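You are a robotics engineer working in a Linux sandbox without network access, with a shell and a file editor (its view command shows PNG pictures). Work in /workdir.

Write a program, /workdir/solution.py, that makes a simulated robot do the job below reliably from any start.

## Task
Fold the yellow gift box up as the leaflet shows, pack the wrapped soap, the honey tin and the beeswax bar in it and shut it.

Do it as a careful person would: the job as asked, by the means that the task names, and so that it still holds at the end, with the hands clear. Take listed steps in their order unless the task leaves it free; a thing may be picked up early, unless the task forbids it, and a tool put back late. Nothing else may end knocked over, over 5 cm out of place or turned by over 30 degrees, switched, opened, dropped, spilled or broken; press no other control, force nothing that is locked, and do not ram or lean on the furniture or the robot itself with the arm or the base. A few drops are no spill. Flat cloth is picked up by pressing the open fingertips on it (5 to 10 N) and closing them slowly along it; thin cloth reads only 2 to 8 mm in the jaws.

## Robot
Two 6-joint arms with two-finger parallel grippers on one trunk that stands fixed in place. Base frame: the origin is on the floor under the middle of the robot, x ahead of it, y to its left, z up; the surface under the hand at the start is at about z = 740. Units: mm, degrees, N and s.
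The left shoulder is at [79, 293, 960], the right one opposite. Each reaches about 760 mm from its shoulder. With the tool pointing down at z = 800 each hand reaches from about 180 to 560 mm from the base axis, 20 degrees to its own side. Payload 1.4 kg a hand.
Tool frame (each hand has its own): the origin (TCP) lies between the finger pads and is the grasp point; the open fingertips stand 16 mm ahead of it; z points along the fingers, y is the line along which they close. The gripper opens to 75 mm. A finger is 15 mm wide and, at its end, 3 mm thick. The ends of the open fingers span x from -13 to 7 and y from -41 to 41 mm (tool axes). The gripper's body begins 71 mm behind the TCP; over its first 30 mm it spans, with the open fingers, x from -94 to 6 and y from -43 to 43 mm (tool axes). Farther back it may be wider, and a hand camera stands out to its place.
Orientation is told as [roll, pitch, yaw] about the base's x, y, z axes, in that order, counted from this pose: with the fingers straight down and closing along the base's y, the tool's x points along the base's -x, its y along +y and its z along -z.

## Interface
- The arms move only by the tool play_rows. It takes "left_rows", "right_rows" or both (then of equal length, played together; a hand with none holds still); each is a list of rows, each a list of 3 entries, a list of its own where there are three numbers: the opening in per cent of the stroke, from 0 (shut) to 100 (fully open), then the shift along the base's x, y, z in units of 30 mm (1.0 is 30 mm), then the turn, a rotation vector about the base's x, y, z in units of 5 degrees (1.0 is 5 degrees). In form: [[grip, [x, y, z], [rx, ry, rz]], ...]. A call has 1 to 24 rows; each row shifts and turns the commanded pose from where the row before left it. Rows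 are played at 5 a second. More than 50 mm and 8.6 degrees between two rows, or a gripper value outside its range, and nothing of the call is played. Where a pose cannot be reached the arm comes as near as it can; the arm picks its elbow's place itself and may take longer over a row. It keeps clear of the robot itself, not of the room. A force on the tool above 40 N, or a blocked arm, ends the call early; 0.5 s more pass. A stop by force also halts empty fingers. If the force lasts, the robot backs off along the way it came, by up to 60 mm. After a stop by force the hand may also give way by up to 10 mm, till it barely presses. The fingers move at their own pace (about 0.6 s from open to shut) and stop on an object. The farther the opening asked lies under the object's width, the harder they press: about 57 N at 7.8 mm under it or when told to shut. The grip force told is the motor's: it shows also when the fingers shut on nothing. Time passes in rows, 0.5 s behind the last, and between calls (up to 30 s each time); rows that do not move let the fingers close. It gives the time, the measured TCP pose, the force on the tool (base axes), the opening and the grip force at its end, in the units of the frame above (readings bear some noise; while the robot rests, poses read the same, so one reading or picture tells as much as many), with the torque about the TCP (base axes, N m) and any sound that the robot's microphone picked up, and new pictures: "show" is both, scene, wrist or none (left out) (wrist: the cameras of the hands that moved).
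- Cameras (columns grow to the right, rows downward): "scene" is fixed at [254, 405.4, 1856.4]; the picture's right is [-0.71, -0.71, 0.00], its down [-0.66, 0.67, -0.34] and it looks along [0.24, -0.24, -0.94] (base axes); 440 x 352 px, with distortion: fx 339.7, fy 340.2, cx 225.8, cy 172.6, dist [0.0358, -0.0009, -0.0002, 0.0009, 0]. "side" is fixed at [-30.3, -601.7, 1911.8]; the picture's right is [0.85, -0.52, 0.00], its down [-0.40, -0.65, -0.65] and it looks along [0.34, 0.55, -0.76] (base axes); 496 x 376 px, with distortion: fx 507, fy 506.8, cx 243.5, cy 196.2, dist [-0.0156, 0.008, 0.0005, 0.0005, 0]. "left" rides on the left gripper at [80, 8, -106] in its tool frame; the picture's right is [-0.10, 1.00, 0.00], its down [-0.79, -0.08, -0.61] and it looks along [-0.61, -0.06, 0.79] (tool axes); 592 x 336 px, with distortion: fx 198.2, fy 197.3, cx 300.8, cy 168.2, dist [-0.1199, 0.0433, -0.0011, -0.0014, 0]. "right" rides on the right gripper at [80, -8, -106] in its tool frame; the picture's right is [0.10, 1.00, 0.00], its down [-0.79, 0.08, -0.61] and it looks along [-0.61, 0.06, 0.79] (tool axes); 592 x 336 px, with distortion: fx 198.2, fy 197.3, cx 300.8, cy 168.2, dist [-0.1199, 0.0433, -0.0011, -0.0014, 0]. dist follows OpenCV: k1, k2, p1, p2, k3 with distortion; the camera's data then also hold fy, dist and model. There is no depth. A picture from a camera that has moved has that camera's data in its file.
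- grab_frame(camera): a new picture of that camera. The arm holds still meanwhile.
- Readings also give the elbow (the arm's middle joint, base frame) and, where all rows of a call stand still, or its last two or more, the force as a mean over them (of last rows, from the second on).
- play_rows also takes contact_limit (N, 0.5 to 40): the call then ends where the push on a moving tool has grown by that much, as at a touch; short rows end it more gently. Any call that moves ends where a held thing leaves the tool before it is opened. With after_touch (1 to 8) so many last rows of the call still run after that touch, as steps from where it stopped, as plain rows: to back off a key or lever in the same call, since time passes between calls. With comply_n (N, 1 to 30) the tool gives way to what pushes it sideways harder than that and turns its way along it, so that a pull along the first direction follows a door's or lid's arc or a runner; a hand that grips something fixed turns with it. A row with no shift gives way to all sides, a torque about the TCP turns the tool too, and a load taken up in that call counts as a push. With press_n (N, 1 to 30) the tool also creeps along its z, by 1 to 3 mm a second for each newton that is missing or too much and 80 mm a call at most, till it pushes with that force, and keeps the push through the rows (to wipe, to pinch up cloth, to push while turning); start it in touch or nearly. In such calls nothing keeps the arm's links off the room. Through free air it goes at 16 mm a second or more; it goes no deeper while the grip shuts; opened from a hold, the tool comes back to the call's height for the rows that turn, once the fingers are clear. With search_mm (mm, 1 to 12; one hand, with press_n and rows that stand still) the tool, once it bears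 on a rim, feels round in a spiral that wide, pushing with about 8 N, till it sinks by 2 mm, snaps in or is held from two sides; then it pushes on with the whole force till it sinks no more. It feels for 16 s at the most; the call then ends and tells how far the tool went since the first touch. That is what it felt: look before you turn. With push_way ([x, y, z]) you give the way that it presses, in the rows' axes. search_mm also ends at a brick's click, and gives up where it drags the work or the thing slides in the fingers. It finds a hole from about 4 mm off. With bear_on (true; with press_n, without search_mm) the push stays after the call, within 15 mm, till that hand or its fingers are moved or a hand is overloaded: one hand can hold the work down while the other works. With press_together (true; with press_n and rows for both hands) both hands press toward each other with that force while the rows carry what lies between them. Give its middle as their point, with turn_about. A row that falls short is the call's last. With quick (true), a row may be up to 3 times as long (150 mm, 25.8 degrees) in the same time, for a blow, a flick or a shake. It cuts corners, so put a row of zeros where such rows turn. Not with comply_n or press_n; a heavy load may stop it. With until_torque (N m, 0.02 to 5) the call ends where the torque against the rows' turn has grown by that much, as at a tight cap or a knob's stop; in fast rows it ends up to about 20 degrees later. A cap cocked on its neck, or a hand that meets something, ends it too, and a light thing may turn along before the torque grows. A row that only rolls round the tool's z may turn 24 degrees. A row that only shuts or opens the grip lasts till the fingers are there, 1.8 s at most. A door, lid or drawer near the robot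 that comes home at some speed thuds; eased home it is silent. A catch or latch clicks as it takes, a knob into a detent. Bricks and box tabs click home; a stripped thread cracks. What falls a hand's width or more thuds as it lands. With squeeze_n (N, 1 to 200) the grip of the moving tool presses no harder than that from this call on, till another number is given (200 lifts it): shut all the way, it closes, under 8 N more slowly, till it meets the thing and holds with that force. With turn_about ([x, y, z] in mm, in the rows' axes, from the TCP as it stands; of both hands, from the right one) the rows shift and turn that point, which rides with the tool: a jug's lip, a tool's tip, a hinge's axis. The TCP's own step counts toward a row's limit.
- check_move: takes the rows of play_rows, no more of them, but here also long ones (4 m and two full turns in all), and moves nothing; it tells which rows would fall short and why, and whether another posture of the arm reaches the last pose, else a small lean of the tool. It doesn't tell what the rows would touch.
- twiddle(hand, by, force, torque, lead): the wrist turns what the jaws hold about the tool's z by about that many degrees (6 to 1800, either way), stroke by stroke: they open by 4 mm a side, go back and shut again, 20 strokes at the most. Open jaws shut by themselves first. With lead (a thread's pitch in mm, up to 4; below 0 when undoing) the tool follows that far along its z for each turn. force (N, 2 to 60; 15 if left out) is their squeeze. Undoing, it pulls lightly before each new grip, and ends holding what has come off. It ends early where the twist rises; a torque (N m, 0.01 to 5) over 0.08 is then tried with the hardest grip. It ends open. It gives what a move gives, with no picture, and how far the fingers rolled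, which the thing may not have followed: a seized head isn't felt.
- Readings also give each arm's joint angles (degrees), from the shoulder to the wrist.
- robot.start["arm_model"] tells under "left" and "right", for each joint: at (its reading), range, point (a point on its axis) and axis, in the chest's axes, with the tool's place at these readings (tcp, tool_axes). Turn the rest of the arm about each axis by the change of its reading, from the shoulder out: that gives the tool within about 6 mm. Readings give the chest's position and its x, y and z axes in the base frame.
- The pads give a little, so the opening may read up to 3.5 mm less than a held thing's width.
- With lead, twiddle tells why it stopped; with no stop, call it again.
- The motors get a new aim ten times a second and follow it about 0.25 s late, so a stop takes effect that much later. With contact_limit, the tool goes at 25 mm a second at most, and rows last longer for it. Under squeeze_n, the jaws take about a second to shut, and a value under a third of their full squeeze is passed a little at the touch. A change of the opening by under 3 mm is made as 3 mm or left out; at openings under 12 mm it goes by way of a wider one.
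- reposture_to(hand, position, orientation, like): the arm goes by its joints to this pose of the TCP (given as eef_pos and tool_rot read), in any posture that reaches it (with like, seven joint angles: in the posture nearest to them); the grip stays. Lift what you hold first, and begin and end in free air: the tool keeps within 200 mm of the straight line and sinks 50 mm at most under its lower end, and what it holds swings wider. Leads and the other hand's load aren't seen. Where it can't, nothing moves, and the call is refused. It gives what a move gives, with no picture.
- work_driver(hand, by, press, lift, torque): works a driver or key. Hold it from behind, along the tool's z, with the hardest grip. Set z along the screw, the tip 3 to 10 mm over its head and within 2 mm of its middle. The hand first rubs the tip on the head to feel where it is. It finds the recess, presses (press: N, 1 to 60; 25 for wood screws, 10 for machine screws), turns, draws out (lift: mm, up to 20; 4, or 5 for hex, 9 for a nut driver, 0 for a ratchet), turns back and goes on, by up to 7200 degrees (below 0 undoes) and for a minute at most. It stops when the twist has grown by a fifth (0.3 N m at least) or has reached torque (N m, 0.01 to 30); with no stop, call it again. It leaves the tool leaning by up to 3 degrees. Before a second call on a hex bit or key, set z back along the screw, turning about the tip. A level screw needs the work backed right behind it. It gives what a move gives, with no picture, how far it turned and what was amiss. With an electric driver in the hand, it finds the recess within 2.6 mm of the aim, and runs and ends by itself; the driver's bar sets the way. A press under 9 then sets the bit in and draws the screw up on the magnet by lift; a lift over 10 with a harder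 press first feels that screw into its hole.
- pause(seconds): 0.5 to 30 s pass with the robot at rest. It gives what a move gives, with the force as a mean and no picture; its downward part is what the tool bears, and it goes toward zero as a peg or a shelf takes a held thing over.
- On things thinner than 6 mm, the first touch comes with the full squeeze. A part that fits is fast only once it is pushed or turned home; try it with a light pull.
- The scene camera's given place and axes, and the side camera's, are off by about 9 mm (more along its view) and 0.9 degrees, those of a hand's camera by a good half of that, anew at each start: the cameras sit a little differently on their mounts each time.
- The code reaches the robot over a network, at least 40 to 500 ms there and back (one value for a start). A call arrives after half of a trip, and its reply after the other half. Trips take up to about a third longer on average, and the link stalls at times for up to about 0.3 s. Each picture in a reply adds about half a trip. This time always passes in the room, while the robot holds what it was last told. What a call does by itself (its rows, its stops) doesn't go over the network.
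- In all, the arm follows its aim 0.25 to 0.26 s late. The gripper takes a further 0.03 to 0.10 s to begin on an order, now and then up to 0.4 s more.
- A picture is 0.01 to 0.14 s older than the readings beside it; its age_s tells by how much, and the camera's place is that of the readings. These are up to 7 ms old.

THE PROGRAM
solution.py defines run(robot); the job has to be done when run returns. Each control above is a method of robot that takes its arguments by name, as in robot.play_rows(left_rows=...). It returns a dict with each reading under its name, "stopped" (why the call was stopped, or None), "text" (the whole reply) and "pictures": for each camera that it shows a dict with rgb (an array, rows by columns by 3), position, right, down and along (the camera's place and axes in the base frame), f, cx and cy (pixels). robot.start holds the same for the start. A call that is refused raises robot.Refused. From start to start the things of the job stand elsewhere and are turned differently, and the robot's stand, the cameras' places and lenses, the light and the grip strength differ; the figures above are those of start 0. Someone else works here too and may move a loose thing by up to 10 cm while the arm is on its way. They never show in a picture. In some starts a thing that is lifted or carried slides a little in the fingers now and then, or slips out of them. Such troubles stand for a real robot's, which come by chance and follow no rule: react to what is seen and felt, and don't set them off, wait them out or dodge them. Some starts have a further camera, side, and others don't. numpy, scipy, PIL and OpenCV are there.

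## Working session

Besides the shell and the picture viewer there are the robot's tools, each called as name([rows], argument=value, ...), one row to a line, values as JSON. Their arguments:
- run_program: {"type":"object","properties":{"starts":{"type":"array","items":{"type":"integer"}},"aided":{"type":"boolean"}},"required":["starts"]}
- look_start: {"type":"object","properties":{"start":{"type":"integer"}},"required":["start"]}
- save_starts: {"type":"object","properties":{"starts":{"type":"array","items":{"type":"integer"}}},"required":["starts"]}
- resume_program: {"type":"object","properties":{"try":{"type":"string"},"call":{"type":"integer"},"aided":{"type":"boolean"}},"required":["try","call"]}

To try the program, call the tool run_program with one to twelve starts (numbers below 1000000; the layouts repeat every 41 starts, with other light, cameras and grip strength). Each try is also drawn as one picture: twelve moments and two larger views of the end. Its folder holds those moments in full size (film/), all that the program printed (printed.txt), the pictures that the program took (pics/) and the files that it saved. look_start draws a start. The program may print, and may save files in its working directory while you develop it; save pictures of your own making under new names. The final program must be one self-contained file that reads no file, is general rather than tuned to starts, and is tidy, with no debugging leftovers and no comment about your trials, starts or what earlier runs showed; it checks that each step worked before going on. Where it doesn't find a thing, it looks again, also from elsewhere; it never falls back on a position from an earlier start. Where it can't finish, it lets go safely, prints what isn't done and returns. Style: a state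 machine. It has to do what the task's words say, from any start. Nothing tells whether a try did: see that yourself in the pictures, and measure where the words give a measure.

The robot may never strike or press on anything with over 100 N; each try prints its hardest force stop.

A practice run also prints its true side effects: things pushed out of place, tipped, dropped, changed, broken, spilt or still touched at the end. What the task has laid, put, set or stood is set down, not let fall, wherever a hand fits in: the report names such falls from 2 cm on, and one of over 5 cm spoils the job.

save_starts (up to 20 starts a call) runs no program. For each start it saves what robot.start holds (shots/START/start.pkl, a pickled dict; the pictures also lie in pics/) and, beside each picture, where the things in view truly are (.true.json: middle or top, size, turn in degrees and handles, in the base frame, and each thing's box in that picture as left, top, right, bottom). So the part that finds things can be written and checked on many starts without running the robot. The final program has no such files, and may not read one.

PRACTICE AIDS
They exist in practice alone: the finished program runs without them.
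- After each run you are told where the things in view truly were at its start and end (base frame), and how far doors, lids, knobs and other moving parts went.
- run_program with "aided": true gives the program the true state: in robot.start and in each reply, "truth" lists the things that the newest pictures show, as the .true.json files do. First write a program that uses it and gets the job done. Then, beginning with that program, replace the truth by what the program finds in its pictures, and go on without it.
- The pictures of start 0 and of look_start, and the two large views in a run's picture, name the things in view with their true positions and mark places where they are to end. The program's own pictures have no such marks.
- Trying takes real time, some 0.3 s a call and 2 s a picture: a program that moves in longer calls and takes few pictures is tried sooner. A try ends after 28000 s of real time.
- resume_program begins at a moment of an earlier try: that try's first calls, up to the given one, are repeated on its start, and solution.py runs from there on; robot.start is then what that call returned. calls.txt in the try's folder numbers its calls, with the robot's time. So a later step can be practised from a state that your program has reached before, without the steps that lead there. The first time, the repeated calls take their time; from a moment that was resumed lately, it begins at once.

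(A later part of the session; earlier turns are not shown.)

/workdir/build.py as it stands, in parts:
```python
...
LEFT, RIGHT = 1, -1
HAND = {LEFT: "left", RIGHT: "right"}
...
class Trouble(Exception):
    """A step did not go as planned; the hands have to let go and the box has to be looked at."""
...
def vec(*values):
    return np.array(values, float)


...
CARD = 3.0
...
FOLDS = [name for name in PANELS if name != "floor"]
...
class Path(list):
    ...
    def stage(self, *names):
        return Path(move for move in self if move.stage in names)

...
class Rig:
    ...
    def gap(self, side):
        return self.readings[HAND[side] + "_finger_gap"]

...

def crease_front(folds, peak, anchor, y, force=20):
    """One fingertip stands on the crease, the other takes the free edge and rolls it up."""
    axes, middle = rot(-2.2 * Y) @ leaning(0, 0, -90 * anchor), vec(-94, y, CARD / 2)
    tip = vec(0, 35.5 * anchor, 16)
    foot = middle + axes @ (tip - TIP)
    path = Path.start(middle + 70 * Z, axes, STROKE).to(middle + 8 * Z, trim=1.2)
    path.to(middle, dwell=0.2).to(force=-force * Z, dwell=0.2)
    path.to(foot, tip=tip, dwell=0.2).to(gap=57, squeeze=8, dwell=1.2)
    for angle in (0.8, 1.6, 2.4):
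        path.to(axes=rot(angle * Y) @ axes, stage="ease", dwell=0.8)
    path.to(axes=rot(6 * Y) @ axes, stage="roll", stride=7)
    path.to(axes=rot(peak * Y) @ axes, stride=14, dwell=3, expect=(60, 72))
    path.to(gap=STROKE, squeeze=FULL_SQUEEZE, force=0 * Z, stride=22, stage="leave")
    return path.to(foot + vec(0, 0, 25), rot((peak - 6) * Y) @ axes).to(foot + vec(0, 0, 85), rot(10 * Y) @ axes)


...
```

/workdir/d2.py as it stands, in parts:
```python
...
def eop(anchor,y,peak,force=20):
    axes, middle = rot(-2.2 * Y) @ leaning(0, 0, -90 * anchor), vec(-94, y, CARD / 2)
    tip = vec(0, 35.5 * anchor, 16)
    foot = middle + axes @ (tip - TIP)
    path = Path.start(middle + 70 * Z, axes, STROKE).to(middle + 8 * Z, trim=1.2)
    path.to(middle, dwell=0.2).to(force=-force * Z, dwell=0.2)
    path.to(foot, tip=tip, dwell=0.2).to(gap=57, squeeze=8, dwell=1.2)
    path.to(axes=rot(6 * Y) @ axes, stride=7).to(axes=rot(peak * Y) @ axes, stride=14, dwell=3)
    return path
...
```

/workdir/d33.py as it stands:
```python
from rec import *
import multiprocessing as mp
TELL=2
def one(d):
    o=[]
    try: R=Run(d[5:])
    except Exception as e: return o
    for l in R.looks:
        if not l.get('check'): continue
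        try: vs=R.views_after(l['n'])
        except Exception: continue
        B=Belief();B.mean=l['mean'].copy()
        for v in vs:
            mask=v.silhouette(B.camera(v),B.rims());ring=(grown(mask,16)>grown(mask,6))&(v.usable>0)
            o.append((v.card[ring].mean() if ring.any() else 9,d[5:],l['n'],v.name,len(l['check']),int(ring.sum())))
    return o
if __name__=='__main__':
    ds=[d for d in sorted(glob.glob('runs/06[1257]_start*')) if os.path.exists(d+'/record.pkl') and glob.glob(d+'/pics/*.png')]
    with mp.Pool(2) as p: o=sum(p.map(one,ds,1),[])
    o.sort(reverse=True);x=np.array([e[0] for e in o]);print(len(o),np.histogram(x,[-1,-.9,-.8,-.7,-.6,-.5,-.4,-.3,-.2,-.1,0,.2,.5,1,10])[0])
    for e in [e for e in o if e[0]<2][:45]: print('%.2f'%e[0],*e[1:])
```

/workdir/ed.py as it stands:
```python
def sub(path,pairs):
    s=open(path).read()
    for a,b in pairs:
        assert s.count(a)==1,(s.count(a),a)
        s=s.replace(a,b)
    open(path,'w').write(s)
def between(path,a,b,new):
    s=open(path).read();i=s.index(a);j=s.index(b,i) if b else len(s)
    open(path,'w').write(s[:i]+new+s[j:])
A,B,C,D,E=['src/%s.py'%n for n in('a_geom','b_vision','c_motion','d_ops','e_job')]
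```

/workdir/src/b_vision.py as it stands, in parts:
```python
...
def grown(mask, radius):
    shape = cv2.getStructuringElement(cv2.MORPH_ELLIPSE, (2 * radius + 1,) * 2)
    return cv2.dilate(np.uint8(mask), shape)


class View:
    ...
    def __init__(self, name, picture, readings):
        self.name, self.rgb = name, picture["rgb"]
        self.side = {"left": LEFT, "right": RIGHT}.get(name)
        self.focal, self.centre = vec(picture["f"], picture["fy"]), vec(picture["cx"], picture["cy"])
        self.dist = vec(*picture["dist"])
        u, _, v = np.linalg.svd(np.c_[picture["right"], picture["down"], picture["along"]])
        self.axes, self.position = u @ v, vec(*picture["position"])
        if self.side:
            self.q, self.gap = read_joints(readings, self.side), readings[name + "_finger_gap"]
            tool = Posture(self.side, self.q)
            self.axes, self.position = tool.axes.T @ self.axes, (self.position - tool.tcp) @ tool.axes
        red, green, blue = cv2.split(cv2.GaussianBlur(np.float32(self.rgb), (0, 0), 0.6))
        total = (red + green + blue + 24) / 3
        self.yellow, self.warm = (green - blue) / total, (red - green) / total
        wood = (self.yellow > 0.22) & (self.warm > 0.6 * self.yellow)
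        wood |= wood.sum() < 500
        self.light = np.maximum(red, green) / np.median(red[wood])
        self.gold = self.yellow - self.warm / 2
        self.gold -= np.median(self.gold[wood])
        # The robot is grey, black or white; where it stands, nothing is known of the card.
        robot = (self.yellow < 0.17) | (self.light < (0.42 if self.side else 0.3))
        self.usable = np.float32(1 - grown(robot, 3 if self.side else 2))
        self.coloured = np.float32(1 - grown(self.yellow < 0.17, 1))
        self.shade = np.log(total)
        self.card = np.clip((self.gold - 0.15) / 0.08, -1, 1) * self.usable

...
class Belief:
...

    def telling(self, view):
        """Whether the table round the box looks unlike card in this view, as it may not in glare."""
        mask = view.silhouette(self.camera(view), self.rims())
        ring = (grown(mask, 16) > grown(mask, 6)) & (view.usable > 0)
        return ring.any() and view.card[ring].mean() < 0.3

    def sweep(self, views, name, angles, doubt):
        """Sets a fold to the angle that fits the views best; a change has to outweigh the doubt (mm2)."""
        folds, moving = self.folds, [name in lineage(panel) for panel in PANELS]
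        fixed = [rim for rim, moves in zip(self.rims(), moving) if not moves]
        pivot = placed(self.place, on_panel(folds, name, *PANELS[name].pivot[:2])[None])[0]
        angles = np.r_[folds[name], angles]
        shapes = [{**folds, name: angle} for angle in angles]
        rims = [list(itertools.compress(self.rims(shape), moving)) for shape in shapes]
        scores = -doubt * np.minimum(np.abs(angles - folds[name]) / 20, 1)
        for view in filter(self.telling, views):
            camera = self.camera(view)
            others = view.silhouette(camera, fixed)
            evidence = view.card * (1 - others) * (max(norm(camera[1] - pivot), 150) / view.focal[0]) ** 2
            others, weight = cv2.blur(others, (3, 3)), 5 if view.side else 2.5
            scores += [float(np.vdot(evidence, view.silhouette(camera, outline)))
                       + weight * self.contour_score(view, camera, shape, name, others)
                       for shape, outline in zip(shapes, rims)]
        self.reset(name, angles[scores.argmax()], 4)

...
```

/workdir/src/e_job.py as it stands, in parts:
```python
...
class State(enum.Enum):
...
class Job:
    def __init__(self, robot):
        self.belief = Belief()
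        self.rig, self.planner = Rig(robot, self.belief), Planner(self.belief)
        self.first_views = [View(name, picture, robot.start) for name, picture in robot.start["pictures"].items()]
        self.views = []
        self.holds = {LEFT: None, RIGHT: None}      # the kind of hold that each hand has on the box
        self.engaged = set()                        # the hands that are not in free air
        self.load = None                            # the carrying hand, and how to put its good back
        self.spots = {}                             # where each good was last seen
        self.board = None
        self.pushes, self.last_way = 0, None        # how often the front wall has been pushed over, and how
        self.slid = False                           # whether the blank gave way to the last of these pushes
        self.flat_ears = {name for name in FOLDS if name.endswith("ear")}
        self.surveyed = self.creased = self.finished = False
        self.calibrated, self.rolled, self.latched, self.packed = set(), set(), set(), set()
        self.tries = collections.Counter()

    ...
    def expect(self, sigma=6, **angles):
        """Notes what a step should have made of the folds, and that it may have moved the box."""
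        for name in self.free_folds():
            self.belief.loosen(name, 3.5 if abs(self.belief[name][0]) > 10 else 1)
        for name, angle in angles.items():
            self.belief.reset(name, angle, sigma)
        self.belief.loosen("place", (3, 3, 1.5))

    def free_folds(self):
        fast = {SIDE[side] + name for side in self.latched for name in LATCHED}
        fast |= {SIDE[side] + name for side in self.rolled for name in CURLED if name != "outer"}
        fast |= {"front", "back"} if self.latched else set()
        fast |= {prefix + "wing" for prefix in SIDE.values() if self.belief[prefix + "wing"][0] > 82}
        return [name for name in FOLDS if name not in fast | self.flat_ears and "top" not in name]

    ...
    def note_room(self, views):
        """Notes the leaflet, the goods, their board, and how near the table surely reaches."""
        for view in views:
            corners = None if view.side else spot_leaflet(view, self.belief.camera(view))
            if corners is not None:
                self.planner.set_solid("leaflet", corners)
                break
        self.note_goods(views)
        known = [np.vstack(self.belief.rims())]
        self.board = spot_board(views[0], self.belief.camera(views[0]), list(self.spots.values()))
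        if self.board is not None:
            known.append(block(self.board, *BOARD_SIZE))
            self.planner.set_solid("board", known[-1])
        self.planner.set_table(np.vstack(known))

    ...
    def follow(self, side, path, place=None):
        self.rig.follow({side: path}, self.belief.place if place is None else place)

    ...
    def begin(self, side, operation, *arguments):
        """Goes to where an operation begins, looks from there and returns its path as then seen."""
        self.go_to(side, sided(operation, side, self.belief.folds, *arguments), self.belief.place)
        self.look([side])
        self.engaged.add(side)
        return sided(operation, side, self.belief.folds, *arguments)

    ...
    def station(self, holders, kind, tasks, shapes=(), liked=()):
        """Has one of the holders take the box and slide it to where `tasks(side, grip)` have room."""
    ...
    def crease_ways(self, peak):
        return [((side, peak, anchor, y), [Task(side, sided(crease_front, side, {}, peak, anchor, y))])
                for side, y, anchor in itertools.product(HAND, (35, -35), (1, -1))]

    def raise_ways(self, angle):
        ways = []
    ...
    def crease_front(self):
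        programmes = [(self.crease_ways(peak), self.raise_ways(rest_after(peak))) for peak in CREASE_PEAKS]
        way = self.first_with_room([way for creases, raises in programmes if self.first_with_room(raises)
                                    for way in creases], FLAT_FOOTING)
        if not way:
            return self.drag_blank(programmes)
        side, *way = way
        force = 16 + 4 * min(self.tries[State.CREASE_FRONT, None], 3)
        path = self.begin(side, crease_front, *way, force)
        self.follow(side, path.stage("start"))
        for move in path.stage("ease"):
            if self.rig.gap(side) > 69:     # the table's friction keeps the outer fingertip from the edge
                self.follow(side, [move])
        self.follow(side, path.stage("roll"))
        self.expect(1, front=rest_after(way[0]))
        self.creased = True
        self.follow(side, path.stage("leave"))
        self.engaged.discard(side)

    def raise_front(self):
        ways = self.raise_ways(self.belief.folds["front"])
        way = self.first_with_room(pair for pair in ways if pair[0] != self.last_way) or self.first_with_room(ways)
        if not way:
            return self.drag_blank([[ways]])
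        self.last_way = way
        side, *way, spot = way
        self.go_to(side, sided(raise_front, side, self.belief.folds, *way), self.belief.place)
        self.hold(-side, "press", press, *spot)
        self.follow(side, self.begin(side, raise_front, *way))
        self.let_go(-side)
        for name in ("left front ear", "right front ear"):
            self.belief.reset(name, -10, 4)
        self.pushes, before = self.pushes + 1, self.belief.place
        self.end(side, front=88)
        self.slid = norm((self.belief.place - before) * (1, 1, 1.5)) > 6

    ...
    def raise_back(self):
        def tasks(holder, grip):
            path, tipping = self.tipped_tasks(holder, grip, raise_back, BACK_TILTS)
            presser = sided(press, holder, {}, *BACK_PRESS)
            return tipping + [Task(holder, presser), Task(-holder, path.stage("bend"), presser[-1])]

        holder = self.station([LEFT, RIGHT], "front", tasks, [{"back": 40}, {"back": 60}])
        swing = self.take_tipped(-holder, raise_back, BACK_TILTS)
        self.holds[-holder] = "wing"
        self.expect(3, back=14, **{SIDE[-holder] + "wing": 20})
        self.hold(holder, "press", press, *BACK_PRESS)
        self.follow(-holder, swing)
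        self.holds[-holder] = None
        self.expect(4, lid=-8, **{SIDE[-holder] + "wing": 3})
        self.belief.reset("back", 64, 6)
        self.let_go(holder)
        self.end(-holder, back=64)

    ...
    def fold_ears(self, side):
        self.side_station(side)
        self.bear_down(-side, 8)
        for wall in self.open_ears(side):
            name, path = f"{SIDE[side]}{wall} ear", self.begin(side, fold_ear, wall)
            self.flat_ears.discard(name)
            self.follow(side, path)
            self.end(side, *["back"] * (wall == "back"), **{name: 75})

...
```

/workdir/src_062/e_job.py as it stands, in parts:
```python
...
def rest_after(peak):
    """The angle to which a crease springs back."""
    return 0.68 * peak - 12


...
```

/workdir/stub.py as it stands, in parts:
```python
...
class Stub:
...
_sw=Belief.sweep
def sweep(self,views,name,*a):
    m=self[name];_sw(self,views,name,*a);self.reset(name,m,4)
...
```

```bash
cd /workdir; grep -n "usable\|\.card\b" src/*.py | cut -c1-140; python3 - <<'EOF'
from ed import *
sub(B,[('''        # The robot is grey, black or white; where it stands, nothing is known of the card.
        robot = (self.yellow < 0.17) | (self.light < (0.42 if self.side else 0.3))
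        self.usable = np.float32(1 - grown(robot, 3 if self.side else 2))
''','''        # Nothing is known of the card where the grey robot stands, or where glare makes wood look the same.
        robot = (self.yellow < 0.17) | (self.light < (0.42 if self.side else 0.3))
        glare = (red > 248) & (blue > 125) & bool(self.side)
        self.usable = np.float32(1 - (grown(robot, 3 if self.side else 2) | grown(glare, 2)))
''')])
EOF
python3 d33.py | head -16
```

```text
src/b_vision.py:53:        self.usable = np.float32(1 - grown(robot, 3 if self.side else 2))
src/b_vision.py:56:        self.card = np.clip((self.gold - 0.15) / 0.08, -1, 1) * self.usable
src/b_vision.py:85:        mask = np.zeros(self.card.shape, np.float32)
src/b_vision.py:99:def find_edges(image, usable, pixels, normals, reach, width, floor):
src/b_vision.py:106:    fall *= sample(usable, u, v)[:, span // 2:][:, :len(offsets)] > 0.9
src/b_vision.py:260:                & (at(view.usable, -2) + at(view.usable, 2) > 1.9) & (zoom < 4))
src/b_vision.py:288:                offsets, falls = find_edges(view.gold, view.usable, pixels, normals, reach, 3, 0.12)
src/b_vision.py:324:        ring = (grown(mask, 16) > grown(mask, 6)) & (view.usable > 0)
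src/b_vision.py:325:        return ring.any() and view.card[ring].mean() < 0.3
src/b_vision.py:339:            evidence = view.card * (1 - others) * (max(norm(camera[1] - pivot), 150) / view.focal[0]) ** 2
src/b_vision.py:351:        evidence = sample(view.card, *np.moveaxis(view.project(camera, ground), -1, 0))
src/b_vision.py:455:    colour, known = sample(view.yellow + view.warm, u, v), sample(view.usable, u, v) > 0.9
2034 [1415  361  176   35   24    5    5    2    0    1    4    0    0    6]
0.17 062_start63 72 left 1 6157
0.09 061_start37 80 left 1 5692
0.09 061_start28 102 left 1 2974
0.03 062_start64 258 left 11 4568
-0.07 062_start63 93 left 1 4790
-0.20 061_start16 80 left 1 6138
-0.23 062_start64 56 side 10 4457
-0.31 061_start37 80 side 1 3321
-0.34 062_start64 56 left 10 4150
-0.38 062_start61 74 left 1 2392
-0.38 062_start63 72 side 1 4203
-0.40 062_start59 73 left 1 5627
-0.46 062_start63 72 scene 1 3800
-0.46 061_start37 80 scene 1 3997
-0.47 062_start51 82 left 1 4800
```

```bash
cd /workdir; python3 - <<'EOF'
from ed import *
between(B,"    def telling(","    def sweep(","")
sub(B,[("for view in filter(self.telling, views):","for view in views:")])
sub(D,[("def crease_front(folds, peak, anchor, y, force=20):","def crease_front(folds, peak, anchor, y, force=20, inward=0):"),
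("vec(-94, y, CARD / 2)","vec(inward - 93.5, y, CARD / 2)"),
("stride=14, dwell=3, expect=(60, 72))","stride=14, dwell=3)")])
sub(E,[('''        self.flat_ears = {name for name in FOLDS if name.endswith("ear")}
''','''        self.misses = collections.defaultdict(list)     # for each way of creasing, how far off its tries were
        self.unfolded = set(FOLDS) - {"front"}
'''),
("fast | self.flat_ears and","fast | self.unfolded and"),
("self.flat_ears.discard(name)","self.unfolded.discard(name)"),
('''        holder = self.station([LEFT, RIGHT], "front", tasks, [{"back": 40}, {"back": 60}])
''','''        holder = self.station([LEFT, RIGHT], "front", tasks, [{"back": 40}, {"back": 60}])
        self.unfolded = {name for name in self.unfolded if name.endswith("ear")}
'''),
('''                for side, y, anchor in itertools.product(HAND, (35, -35), (1, -1))]
''','''                for side, y, anchor in itertools.product(HAND, (35, -35), (1, -1))
                if len(self.misses[side, peak, anchor, y]) < 2]
''')])
between(E,'''        side, *way = way
        force = 16 + 4''','''    def raise_front(self):''','''        misses, (side, peak, anchor, y) = self.misses[way], way
        force = 16 + 4 * min(self.tries[State.CREASE_FRONT, None], 2.5)
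        path = self.begin(side, crease_front, peak, anchor, y, force, sum(misses))
        self.follow(side, path.stage("start"))
        for move in path.stage("ease"):
            if self.rig.gap(side) > 69:     # the table's friction keeps the outer fingertip from the edge
                self.follow(side, [move])
        span = self.rig.gap(side)           # from the edge to the fingertip that is to stand on the crease
        self.follow(side, path.stage("roll"))
        self.creased = 60 <= self.rig.gap(side) <= 72
        self.expect(1, front=rest_after(peak) * self.creased)
        self.follow(side, path.stage("leave"))
        self.engaged.discard(side)
        if not self.creased:
            misses.append(np.clip(67.5 - span, -2, 5))
            raise Trouble("the front wall's edge has slipped off the finger")

''')
EOF
grep -n "flat_ears" src/*.py dev.py stub.py; sed -n 680,970p src/e_job.py; cat stub.py
```

```text
        paths = [Path.start((-back, 0, height), leaning(0, lean), STROKE) for back, height, lean in
                 ((-20, 110, 15), (20, 110, 30), (-60, 150, -10), (70, 125, 38), (150, 140, 40), (30, 220, 25))]
        card = placed(self.belief.place, np.vstack(panel_points(self.belief.folds, "cloud")))

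        def room(path):
            spheres = self.planner.spheres(RIGHT, path[0], frame)
            return min(self.planner.leeway(RIGHT, path[0], frame), apart(spheres, (card, np.zeros(len(card)))) - 15,
                       self.planner.clearance(*spheres) - 15, 6)

        self.go_to(RIGHT, max(paths, key=room), frame)
        return self.rig.view("right")

    def find_good(self, good):
        """Looks for a good until it has been seen twice at one spot, if possible from close by."""
        missed = None
        for lookout in [None, *LOOKOUTS]:
            for _ in range(3):
                if good in self.spots:
                    view, missed = self.look_down_on(self.spots[good]), self.forget(good)
                    if good in self.note_goods([view], [good]) and norm((self.spots[good] - missed)[:2]) < 40:
                        return True
            if lookout is None:
                self.park()
            views = [self.look_down_on(vec(*lookout))] if lookout else []
            found = self.note_goods(views + [self.rig.view(name) for name in self.rig.fixed_cameras])
            if good in found and missed is not None and good.shift(found[good], missed) < 10:
                return True
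        return False

    def support_at(self, place):
        if self.board is None:
            return BOARD_SIZE[2]
        on_board = (np.abs((vec(*place[:2], 0) - vec(*self.board[:2], 0)) @ rot(self.board[2] * Z)) < BOARD_SIZE / 2)
        return BOARD_SIZE[2] * on_board.all()

    def room_for(self, side, move, frames, good):
        """How clear a hand on a good stays of the box and of the other things."""
        card = placed(self.belief.place, np.vstack(panel_points(self.belief.folds, "cloud")))
        centres, radii = self.planner.spheres(side, move, frames)
        radii = np.where(radii < 20, np.maximum(radii - 13, 4), radii)      # the fingers are flatter than their spheres
        return np.minimum(apart((centres, radii), (card, np.full(len(card), 6))),
                          self.planner.clearance(centres, radii, skip=("board", good)))

    def best_pick(self, good, place, sides, grasps, skews):
        """Hand, frame and grasp of the most comfortable grip on a good, or None."""
        turns = [(turn, 0) for turn in range(0, 360, 15)] if good.round else itertools.product((0, 180), skews)
        turns, skews = np.array(list(turns)).T
        frames, best = place + np.outer(turns + skews, Z), (2, None)
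        for side, (lean, offset) in itertools.product(sides, grasps):
            if good.round and offset:
                continue
            path = pick_good(good, self.support_at(place), (lean, offset))
            liking = 16 - np.abs(skews) / 4 + offset / 6 - abs(lean) / 20 - 2 * (side == LEFT)
            score = np.min([liking, self.room_for(side, path[2], frames, good),
                            *(self.planner.leeway(side, move, frames) for move in path)], 0)
            if score.max() > best[0]:
                best = score.max(), (side, frames[score.argmax()], (lean, offset))
        return best[1]

    def fetching_pick(self, good, place):
        most = 35 if good is WAX else 20
        return self.best_pick(good, place, HAND, FETCHING_GRASPS, np.arange(-most, most + 1, 5))

    def places_clear_of_goods(self):
        """The places at which the box leaves the right hand room to take the goods."""
        card, (axes, origins) = cKDTree(np.vstack(panel_points(self.belief.folds, "cloud"))), table_frame(PLACES)
        free = np.ones(len(PLACES), bool)
        for good, spot in self.spots.items():
            pick = self.best_pick(good, spot, [RIGHT], [PACKING_GRASP], (0,))
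            if pick:
                centres, radii = self.planner.spheres(RIGHT, pick_good(good, 0, PACKING_GRASP)[2], pick[1])
                distances = card.query((centres - origins[:, None]) @ axes, distance_upper_bound=70)[0]
                free &= (distances - radii).min(-1) > 15
        return PLACES[free]

    def pack(self, good):
        tasks = [Task(RIGHT, set_good(g, vec(*g.berth), PACKING_GRASP, PACK_HEIGHT)) for g in GOODS]
        if self.planner.comfort_here(tasks) < 6:
            self.station(sorted(HAND, key=lambda side: not self.holds[side]), "wall", lambda holder, grip: tasks,
                         liked=[self.places_clear_of_goods()])
        for side in HAND:
            self.let_go(side)
        if not self.find_good(good):
            if self.seen_inside(good):
                return self.packed.add(good)
            raise Trouble(f"the {good.name} is not to be seen")
        direct = self.best_pick(good, self.spots[good], [RIGHT], [PACKING_GRASP], (-10, 0, 10))
        if not direct:
            return self.fetch(good)
        self.pick(good, *direct)
        self.put(RIGHT, set_good(good, vec(*good.berth), PACKING_GRASP, PACK_HEIGHT), None)
        self.packed.add(good)

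    def fetch(self, good):
        """Brings a good that is hard to get at to where the right hand can take it well."""
        if not (self.shuttle(good) or self.slide(good) or self.clear_way(good)):
            raise Trouble(f"there is no way to get at the {good.name}")
        raise Shifted("a good has been brought to a better spot")

    def pick(self, good, side, frame, grasp):
        support = self.support_at(frame)
        path = pick_good(good, support, grasp)
        self.go_to(side, path, frame)
        spot = self.spots[good]
        if good.shift(self.note_goods([self.rig.view(HAND[side])], [good]).get(good, spot), spot) > 11:
            raise Shifted(f"the {good.name} has been moved")
        self.forget(good)
        self.engaged.add(side)
        self.follow(side, path, frame)
        self.load = side, set_good(good, support * Z, grasp, 85), frame
        self.engaged.discard(side)

    def put(self, side, path, place):
        """Sets the carried good down along a path in the frame at this place, or in the box."""
        self.go_to(side, path, self.belief.place if place is None else place)
        if place is None:
            self.look([side])
        self.engaged.add(side)
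        self.follow(side, path.stage("start"), place)
        self.load = None
        self.follow(side, path.stage("leave"), place)
        self.engaged.discard(side)

    def spare_spot(self, good, side, frame, grasp, lanes):
        """Where a good that is held in this way can be set down for the right hand to take, or None."""
        middle = frame if self.board is None else self.board
        on_board = placed(middle, np.outer(range(-100, 101, 20), Y))[:, :2]
        on_table = [spot for spot in SPARE_SPOTS if not self.support_at(spot)]
        taken, best = cKDTree(np.vstack([*self.belief.rims(), *lanes])), (-np.inf, None)
        for spots, support in ((on_board, BOARD_SIZE[2]), (on_table, 0)):
            places = np.array([(*spot, yaw) for spot in spots for yaw in range(-90, 91, 15)], float).reshape(-1, 3)
            bodies = footprint(places, good.length + 20, good.width + 46)
            astray = np.maximum(self.planner.off_known_table(bodies), 0)
            free = ((self.planner.clearance(bodies, skip=("board",) * bool(support) + (good,)) > 4)
                    & (taken.query(bodies)[0].min(-1) > 30) & (astray < 130)
                    & (bodies[..., 0].min(-1) > self.planner.table_edge + 20))
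            places, astray = places[free], astray[free]
            moves = [(side, move) for move in set_good(good, support * Z, grasp, 85)[:3:2]]
            moves += [(RIGHT, move) for move in pick_good(good, support, PACKING_GRASP)[:3:2]]
            room = np.min([*(self.planner.leeway(s, move, places) for s, move in moves),
                           *(self.room_for(s, move, places, good) for s, move in moves[1::2])], 0)
            score = np.where(room > 3, np.minimum(room, 18) - norm(places - frame) / 100 - astray / 15, -np.inf)
            if score.max(initial=-np.inf) > best[0]:
                best = score.max(), places[score.argmax()]
        return best[1]

    def shuttle(self, good, lanes=()):
        """Carries a good to a better spot, if a grasp gets at it and there is such a spot."""
        pick = self.fetching_pick(good, self.spots[good])
        place = pick and self.spare_spot(good, *pick, lanes)
        if place is None:
            return False
        side, _, grasp = pick
        self.pick(good, *pick)
        self.put(side, set_good(good, self.support_at(place) * Z, grasp, 85), place)
        self.note_spot(good, place)
        return True

    def free_shifts(self, good):
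        """The straight shifts of a good that keep it clear of other things and of the board's edge."""
        place, card = self.spots[good], cKDTree(np.vstack(self.belief.rims()))
        support = self.support_at(place)

        def room(shift):
            body = footprint(place + shift, good.length, good.width)
            return min(self.planner.clearance(body, skip=("board",) * bool(support) + (good,)),
                       card.query(body)[0].min() - 20)

        least = min(room(0 * X) - 1, 10)
        for turn in range(0, 360, 30 if good.round else 90):
            way = rot((place[2] + turn) * Z) @ X
            for length in range(30, 61 if good.round else 91, 15):
                if room(length * way) < least or self.support_at(place + (length + 25) * way) != support:
                    break
                yield length * way

    def sliding_path(self, good, shift):
        """The steepest path on which the right hand gets behind a good to shift it, or None."""
        place, frame = self.spots[good], self.facing(self.spots[good])
        lengthwise = abs(shift @ rot(place[2] * Z) @ X) > norm(shift) / 2
        depth, way = (good.length if lengthwise else good.width) / 2, shift @ rot(frame[2] * Z) / norm(shift)
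        square = atan2(way[1], way[0]) % 180 - 90
        for margin, first_lean, yaw in itertools.product((10, 3, -12), (15, 30, 45, 55, 60, 65), (square, 90, -90)):
            behind = self.support_at(place) * Z - (depth + margin) * way
            for last_lean in sorted({min(first_lean, lean) for lean in (45, 55, 65)}):
                path = slide_good(behind, (norm(shift) + 10) * way, yaw, first_lean, last_lean)
                if ((first_lean <= 45 or abs(yaw) > 70)
                        and all(self.planner.leeway(RIGHT, move, frame) > 1 for move in path)
                        and all(self.room_for(RIGHT, move, frame, good) > 1 for move in path)):
                    return path
        return None

    def slide(self, good):
        """Shoves a good to where a grasp gets at it, or else nearer to the arm, if there is a way."""
        place, frame = self.spots[good], self.facing(self.spots[good])
        toward_arm = -rot(frame[2] * Z) @ X
        shifts = sorted(self.free_shifts(good), key=lambda shift: norm(shift) - shift @ toward_arm / 2)
        enough = (shift for shift in shifts if self.fetching_pick(good, place + shift * (1 - 12 / norm(shift))))
        nearer = sorted((shift for shift in shifts if shift @ toward_arm > 20), key=lambda shift: -shift @ toward_arm)
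        for shift in itertools.chain(enough, nearer):
            path = self.sliding_path(good, shift)
            if path:
                self.go_to(RIGHT, path, frame)
                self.engaged.add(RIGHT)
                self.follow(RIGHT, path, frame)
                self.engaged.discard(RIGHT)
                self.note_spot(good, place + shift)
                return True
        return False

    def clear_way(self, good):
        """Sets the good that lies next to this one aside, off the lane from this one to the arm."""
        place = self.spots[good]
        lane = placed(self.facing(place), np.array([(x, y, 0) for x in range(-160, 41, 20) for y in (-50, 0, 50)]))
        others = sorted(set(self.spots) - {good}, key=lambda other: norm((self.spots[other] - place)[:2]))
        return any(self.find_good(other) and self.shuttle(other, [lane]) for other in others)

    def seen_inside(self, good):
        path = set_good(good, vec(0, 0, CARD), PACKING_GRASP, PACK_HEIGHT + 30)
        self.go_to(RIGHT, [path[0].then(gap=STROKE)], self.belief.place)
        views = [self.rig.view(name) for name in (*self.rig.fixed_cameras, "right")]
        return any(norm(place[:2] - self.belief.place[:2]) < 70 for view in views for height in (CARD, 20)
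                   for _, place in spot_good(good, view, self.belief.camera(view), TABLE + height))

    def lid_station(self, holders, operations):
        """A holder brings the box to where the other hand can do the first of these, or all of them."""
        folds = self.belief.folds
        later = {**folds, "tuck": max(folds["tuck"], 78), "lid": -15}
        for count in range(len(operations), 0, -1):
            def tasks(holder, grip):
                return [Task(-holder, sided(operation, -holder, later if k else folds), grip)
                        for k, operation in enumerate(operations[:count])]
            try:
                holder = self.station(holders, "wall", tasks, [{"lid": -50}] * (crease_tuck in operations))
            except Trouble:
                if count == 1 or self.engaged - {side for side in HAND if self.holds[side]}:
                    raise
            else:
                self.bear_down(holder, 6)
                return -holder

    def crease_tuck(self):
        side = self.lid_station([LEFT], [crease_tuck, fold_wing])
        self.follow(side, self.begin(side, crease_tuck))
        self.end(side, lid=-16, tuck=80)

    def fold_wing(self, side):
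        last = self.belief.folds[SIDE[-side] + "wing"] >= 82
        self.lid_station([-side], [fold_wing, shut_lid] if last else [fold_wing])
        self.follow(side, self.begin(side, fold_wing))
        self.belief.loosen("lid", 4)
        self.end(side, **{SIDE[side] + "wing": 95})

    def shut_lid(self):
        side = self.lid_station(sorted(HAND, key=lambda side: not self.holds[side]), [shut_lid])
        path = self.begin(side, shut_lid)
        self.follow(side, path.stage("start"))
        self.holds[-side] = None
        way_out = release(self.held(-side), 100)
        self.follow(-side, way_out.to(way_out[-1].point + vec(0, -side * 70, 40)))
        self.engaged.discard(-side)
        for move in path.stage("shut"):
            try:
                self.follow(side, [move])
            except Slipped:     # the front wall takes the tuck off the finger
                self.follow(side, [move])
        self.expect(2, tuck=92, **{SIDE[s] + "wing": 92 for s in HAND})
        self.belief.loosen("place", (8, 8, 4))
        self.end(side, lid=90)

    def press_lid(self):
        def room(way):
            path = sided(press_lid, way[0], self.belief.folds, *way[1:])
            return min(AMPLE, *(self.planner.leeway(way[0], move, self.belief.place) for move in path),
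                       *(self.planner.clearance(*self.planner.spheres(way[0], move, self.belief.place))
                         for move in path))

        side, *way = max(((side, heading, lean) for lean in (20, 35, 50) for heading in (0, -45, 45, -90)
                          for side in HAND), key=room)
        self.follow(side, self.begin(side, press_lid, *way))
        self.end(side, lid=90)

    def finish(self):
        self.park()
        self.look(check=["lid"])
        self.finished = self.belief.folds["lid"] >= 86


def run(robot):
    Job(robot).run()
"""offline stand-in for the robot: python3 stub.py START [START...] [-v]"""
import sys,pickle,json,glob,time,traceback,os
os.environ.setdefault('OMP_NUM_THREADS','1');os.environ.setdefault('OPENBLAS_NUM_THREADS','1')
for f in('a_geom','b_vision','c_motion','d_ops','e_job'): exec(compile(open('src/%s.py'%f).read(),'src/%s.py'%f,'exec'))
cv2.setNumThreads(1)
np.set_printoptions(precision=1,suppress=True,linewidth=200)
V='-v' in sys.argv
def truth(i):
    T={}
    for f in glob.glob('shots/%d/pics/*.true.json'%i):
        for t in json.load(open(f))['things']: T[t['name']]=t
    return T
def to_rpy(R):
    M=R@DOWN.T
    return [atan2(M[2,1],M[2,2]),np.degrees(np.arcsin(-np.clip(M[2,0],-1,1))),atan2(M[1,0],M[0,0])]
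class Stub:
    class Refused(Exception): pass
    def __init__(s,i):
        Stub.me=s;s.start=pickle.load(open('shots/%d/start.pkl'%i,'rb'));s.t=0;s.cpu=0;s.calls=0;s.pics=0;s.rows=0;s.last=time.process_time()
        s.pose={n:[vec(*s.start[n+'_eef_pos']),from_rpy(s.start[n+'_tool_rot']),75.] for n in('left','right')}
        s.mount={n:View(n,s.start['pictures'][n],s.start) for n in s.pose};s.worst=99
    def tick(s,dt):
        c=time.process_time()-s.last;s.cpu+=c;s.t+=dt+.3+c;s.calls+=1
    def reply(s,**k):
        r=dict(stopped=None,text='heard: click',t=s.t,pictures={})
        for n,(p,R,g) in s.pose.items(): r.update({n+'_eef_pos':list(p),n+'_tool_rot':to_rpy(R),n+'_finger_gap':g})
        r.update(k);s.last=time.process_time();return r
    def play_rows(s,left_rows=None,right_rows=None,**k):
        n=len(left_rows or right_rows);assert 1<=n<=24;s.tick(n/5+.5);s.rows+=n
        json.dumps([left_rows,right_rows,k])
        for name,rows in(('left',left_rows),('right',right_rows)):
            for g,d,w in rows or []:
                assert 0<=g<=100 and norm(vec(*d))*30<=50 and norm(vec(*w))*5<=8.6,(g,d,w)
                P=s.pose[name];P[0]=P[0]+30*vec(*d);P[1]=rot(5*vec(*w))@P[1];P[2]=g*.75
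                sd=1 if name=='left' else -1;q=inverse(sd,P[0],P[1]);lw=leeway(sd,q);s.worst=min(s.worst,lw)
                if norm(Posture(sd,q).tcp-P[0])>1: print('   !! unreachable',name,P[0])
        return s.reply()
    def pause(s,seconds): assert .5<=seconds<=30;s.tick(seconds);return s.reply()
    def reposture_to(s,**k): json.dumps(k);s.tick(1);return s.reply()
    def grab_frame(s,camera):
        s.tick(.15);s.pics+=1;J=s.job;p=dict(s.start['pictures'][camera])
        if camera in s.pose:
            P=s.pose[camera];m=s.mount[camera];A=P[1]@m.axes
            p.update(position=list(P[0]+P[1]@m.position),right=list(A[:,0]),down=list(A[:,1]),along=list(A[:,2]))
        elif not J.tries[State.CREASE_FRONT,None]: return s.reply(pictures={camera:p})
        v=View(camera,p,s.reply());m=cv2.GaussianBlur(np.maximum(*[v.silhouette(J.belief.camera(v),[r+k*1.0*np.cross(r[1]-r[0],r[len(r)//2]-r[0])/norm(np.cross(r[1]-r[0],r[len(r)//2]-r[0])+1e-9) for r in J.belief.rims()]) for k in(1,-1)]),(0,0),.7)[...,None]
        p['rgb']=np.uint8(m*vec(215,190,70)+(1-m)*vec(170,125,85))
        return s.reply(pictures={camera:p})
def _gap(self,side):
    g=self.arms[side].goal
    if g is not None and g.expect: return np.mean(g.expect)
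    J=Stub.me.job
    return 40 if J.load else self.readings[HAND[side]+'_finger_gap']
Rig.gap=_gap
Rig.verify=lambda s,a:None
def spot_good(good,view,camera,support):
    p=GP.get(good)
    if p is None: return []
    u=view.project(camera,vec(*p[:2],755))
    return [(1,p.copy())] if (u>10).all() and (u<np.flip(view.card.shape)-10).all() else []
_put=Job.put
def put(self,side,path,place):
    _put(self,side,path,place)
    GP[self.good]=None if place is None else place.copy()
    if place is not None: CARRY.append('shuttle');V and print('        to',place)
Job.put=put
_pick=Job.pick
def pick(self,good,*a):
    self.good=good
    if V: print('        pick',good.name,a)
    _pick(self,good,*a)
Job.pick=pick
_pull=Job.slide
def pull(self,good):
    r=_pull(self,good);GP[good]=self.spots[good].copy();CARRY.append('pull'*r or 'nopull')
    if V: print('        pull',good.name,GP[good],r)
    return r
Job.slide=pull
_sp=Job.sliding_path
def sp(self,good,shift):
    r=_sp(self,good,shift)
    if V: print('        path',shift,r and (r[2].point,r[2].axes[:,2],r[2].axes[:,1],r[3].axes[:,2]))
    return r
Job.sliding_path=sp
_loc=Belief.locate
Belief.locate=lambda self,*a: None if getattr(self,'frozen',0) else _loc(self,*a)
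_ns=Job.next_state
def ns(self):
    r=_ns(self);R=Stub.me
    LOG.append('%5.0f cpu%4.0f %-13s %-12s at %s %s'%(R.t,R.cpu,r[0].name,getattr(r[1],'name',r[1]),self.belief.place.round(),{HAND[k][0]:v for k,v in self.holds.items() if v}))
    if V: print(LOG[-1])
    return r
Job.next_state=ns
_carry=Job.carry
def carry(self,side,legs):
    CARRY.append(HAND[side][0]+self.holds[side][0:2]);
    if V: print('        carry',HAND[side],self.holds[side],np.array(legs).round().tolist())
    p0=self.belief.place.copy()
    _carry(self,side,legs)
    if self.holds[side]=='flat':
        self.belief.mean[self.belief.slots['place']]=p0+(legs[-1]-p0)*(.7,.7,.25)
        if abs(legs[-1][2]-p0[2])>1: CARRY[-1]+='R'
Job.carry=carry
_rec=Job.recover
def rec(self):
    if V: traceback.print_exc(limit=-4)
    _rec(self)
Job.recover=rec
def _sfit(self,views):
    ok=_F(self,views)
    if getattr(self,'frozen',0): self.mean=keep[0]
    return ok
_F=Belief.fit;keep=[0]
def fit(self,views):
    keep[0]=self.mean.copy();return _sfit(self,views)
Belief.fit=fit
_sw=Belief.sweep
def sweep(self,views,name,*a):
    m=self[name];_sw(self,views,name,*a);self.reset(name,m,4)
Belief.sweep=sweep
_sv=Job.survey
def sv(self):
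    _sv(self);t=self.T['yellow gift box'];B=self.belief;B.frozen=1
    B.reset('place',vec(*t['centre'][:2],(t['yaw']+180)%180-90),1)
    for n in FOLDS: B.reset(n,0,.4)
    v=View('scene',self.rig.robot.start['pictures']['scene'],self.rig.robot.start);_F(B,[v]);self.note_room([v,View('side',self.rig.robot.start['pictures']['side'],self.rig.robot.start)])
Job.survey=sv
def one(i):
    global GP,LOG,CARRY
    T=truth(i);GP={g:vec(*T[g.name]['centre'][:2],T[g.name]['yaw']) for g in GOODS if g.name in T};LOG=[];CARRY=[]
    R=Stub(i);J=R.job=Job(R);J.T=T;print('== start',i)
    try: J.run()
    except Exception: traceback.print_exc();print(LOG[-1])
    print('   t %.0f cpu %.0f calls %d rows %d pics %d worst leeway %.1f'%(R.t,R.cpu,R.calls,R.rows,R.pics,R.worst),' '.join(CARRY),flush=True)
    return J
if __name__=='__main__':
    for i in [int(a) for a in sys.argv[1:] if a[0]!='-']: J=one(i)
```

```bash
cd /workdir; python3 - <<'EOF'
from ed import *
sub('stub.py',[("    J=Stub.me.job\n    return 40","    if g is not None and g.squeeze==8 and g.gap==57: return 66\n    J=Stub.me.job\n    return 40")])
EOF
python3 stub.py 0 21 & python3 stub.py 2 12; wait; ls shots | wc -l; ls shots | tr '\n' ' '; cat d26.py | head -30
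```

```text
== start 0
The box is folded, packed and shut.
   t 687 cpu 25 calls 433 rows 1571 pics 126 worst leeway 0.1 lfr lfr rfr lwa lwa rwa
== start 21
The box is folded, packed and shut.
   t 788 cpu 25 calls 504 rows 1810 pics 135 worst leeway 2.2 lfr lfr lfr rfr lwa shuttle pull nopull shuttle pull shuttle lwa rwa
== start 2
The box is folded, packed and shut.
   t 774 cpu 63 calls 463 rows 1719 pics 138 worst leeway 3.8 lfl lfl lfr lfr lfr rfr rfr lwa lwa rwa
== start 12
The box is folded, packed and shut.
   t 746 cpu 40 calls 461 rows 1697 pics 134 worst leeway 3.8 lfl lfr lfr rfr lwa shuttle lwa rwa
40
0 1 10 11 12 13 14 15 16 17 18 19 2 20 21 22 23 24 25 26 27 28 29 3 30 31 32 33 34 35 36 37 38 39 4 5 6 7 8 9 from rec import *
R=Run('065_start62');B=R.belief(294);P=Planner(B)
for lean,spin in [(20,0),(30,0),(45,0),(52,0),(45,90),(55,90),(62,90),(68,90),(75,90),(55,-90),(62,-90),(68,-90),(55,115),(62,115),(68,115),(62,60),(55,45)]:
    out=[]
    for z in (28,18):
        best=0
        for r in range(600,800,2):
            fr=vec(79+r*cos(12),-293+r*sin(12),12)
            m=Path.start(vec(0,0,z),leaning(0,lean)@rot(spin*Z),0)[0]
            if P.leeway(RIGHT,m,fr)>1: best=r
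        out.append(best)
    c,rad=P.spheres(RIGHT,m,vec(79+best*cos(12),-293+best*sin(12),12))
    print(lean,spin,out,'lowest',np.sort(c[:,2]-rad-740)[:4])
```

save_starts(starts=[1025,1026,1027,1028,1029,1030,1031,1032,1033,1034,1035,1036,1037,1038,1039,1040,1041,1042,1043,1044])

```text
shots/1025: start.pkl, pics/000_scene.true.json, pics/000_right.true.json, pics/000_left.true.json, pics/000_side.true.json
shots/1026: start.pkl, pics/000_scene.true.json, pics/000_right.true.json, pics/000_left.true.json, pics/000_side.true.json
shots/1027: start.pkl, pics/000_scene.true.json, pics/000_right.true.json, pics/000_left.true.json, pics/000_side.true.json
shots/1028: start.pkl, pics/000_scene.true.json, pics/000_right.true.json, pics/000_left.true.json, pics/000_side.true.json
shots/1029: start.pkl, pics/000_scene.true.json, pics/000_right.true.json, pics/000_left.true.json, pics/000_side.true.json
shots/1030: start.pkl, pics/000_scene.true.json, pics/000_right.true.json, pics/000_left.true.json, pics/000_side.true.json
shots/1031: start.pkl, pics/000_scene.true.json, pics/000_right.true.json, pics/000_left.true.json, pics/000_side.true.json
shots/1032: start.pkl, pics/000_scene.true.json, pics/000_right.true.json, pics/000_left.true.json, pics/000_side.true.json
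shots/1033: start.pkl, pics/000_scene.true.json, pics/000_right.true.json, pics/000_left.true.json, pics/000_side.true.json
shots/1034: start.pkl, pics/000_scene.true.json, pics/000_right.true.json, pics/000_left.true.json, pics/000_side.true.json
shots/1035: start.pkl, pics/000_scene.true.json, pics/000_right.true.json, pics/000_left.true.json, pics/000_side.true.json
shots/1036: start.pkl, pics/000_scene.true.json, pics/000_right.true.json, pics/000_left.true.json, pics/000_side.true.json
shots/1037: start.pkl, pics/000_scene.true.json, pics/000_right.true.json, pics/000_left.true.json, pics/000_side.true.json
shots/1038: start.pkl, pics/000_scene.true.json, pics/000_right.true.json, pics/000_left.true.json, pics/000_side.true.json
shots/1039: start.pkl, pics/000_scene.true.json, pics/000_right.true.json, pics/000_left.true.json, pics/000_side.true.json
shots/1040: start.pkl, pics/000_scene.true.json, pics/000_right.true.json, pics/000_left.true.json, pics/000_side.true.json
shots/1041: start.pkl, pics/000_scene.true.json, pics/000_right.true.json, pics/000_left.true.json, pics/000_side.true.json
shots/1042: start.pkl, pics/000_scene.true.json, pics/000_right.true.json, pics/000_left.true.json, pics/000_side.true.json
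shots/1043: start.pkl, pics/000_scene.true.json, pics/000_right.true.json, pics/000_left.true.json, pics/000_side.true.json
shots/1044: start.pkl, pics/000_scene.true.json, pics/000_right.true.json, pics/000_left.true.json, pics/000_side.true.json
```

save_starts(starts=[1045,1046,1047,1048,1049,1050,1051,1052,1053,1054,1055,1056,1057,1058,1059,1060,1061,1062,1063,1064])

```text
shots/1045: start.pkl, pics/000_scene.true.json, pics/000_right.true.json, pics/000_left.true.json, pics/000_side.true.json
shots/1046: start.pkl, pics/000_scene.true.json, pics/000_right.true.json, pics/000_left.true.json, pics/000_side.true.json
shots/1047: start.pkl, pics/000_scene.true.json, pics/000_right.true.json, pics/000_left.true.json, pics/000_side.true.json
shots/1048: start.pkl, pics/000_scene.true.json, pics/000_right.true.json, pics/000_left.true.json, pics/000_side.true.json
shots/1049: start.pkl, pics/000_scene.true.json, pics/000_right.true.json, pics/000_left.true.json, pics/000_side.true.json
shots/1050: start.pkl, pics/000_scene.true.json, pics/000_right.true.json, pics/000_left.true.json, pics/000_side.true.json
shots/1051: start.pkl, pics/000_scene.true.json, pics/000_right.true.json, pics/000_left.true.json, pics/000_side.true.json
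shots/1052: start.pkl, pics/000_scene.true.json, pics/000_right.true.json, pics/000_left.true.json, pics/000_side.true.json
shots/1053: start.pkl, pics/000_scene.true.json, pics/000_right.true.json, pics/000_left.true.json, pics/000_side.true.json
shots/1054: start.pkl, pics/000_scene.true.json, pics/000_right.true.json, pics/000_left.true.json, pics/000_side.true.json
shots/1055: start.pkl, pics/000_scene.true.json, pics/000_right.true.json, pics/000_left.true.json, pics/000_side.true.json
shots/1056: start.pkl, pics/000_scene.true.json, pics/000_right.true.json, pics/000_left.true.json, pics/000_side.true.json
shots/1057: start.pkl, pics/000_scene.true.json, pics/000_right.true.json, pics/000_left.true.json, pics/000_side.true.json
shots/1058: start.pkl, pics/000_scene.true.json, pics/000_right.true.json, pics/000_left.true.json, pics/000_side.true.json
shots/1059: start.pkl, pics/000_scene.true.json, pics/000_right.true.json, pics/000_left.true.json, pics/000_side.true.json
shots/1060: start.pkl, pics/000_scene.true.json, pics/000_right.true.json, pics/000_left.true.json, pics/000_side.true.json
shots/1061: start.pkl, pics/000_scene.true.json, pics/000_right.true.json, pics/000_left.true.json, pics/000_side.true.json
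shots/1062: start.pkl, pics/000_scene.true.json, pics/000_right.true.json, pics/000_left.true.json, pics/000_side.true.json
shots/1063: start.pkl, pics/000_scene.true.json, pics/000_right.true.json, pics/000_left.true.json, pics/000_side.true.json
shots/1064: start.pkl, pics/000_scene.true.json, pics/000_right.true.json, pics/000_left.true.json, pics/000_side.true.json
```

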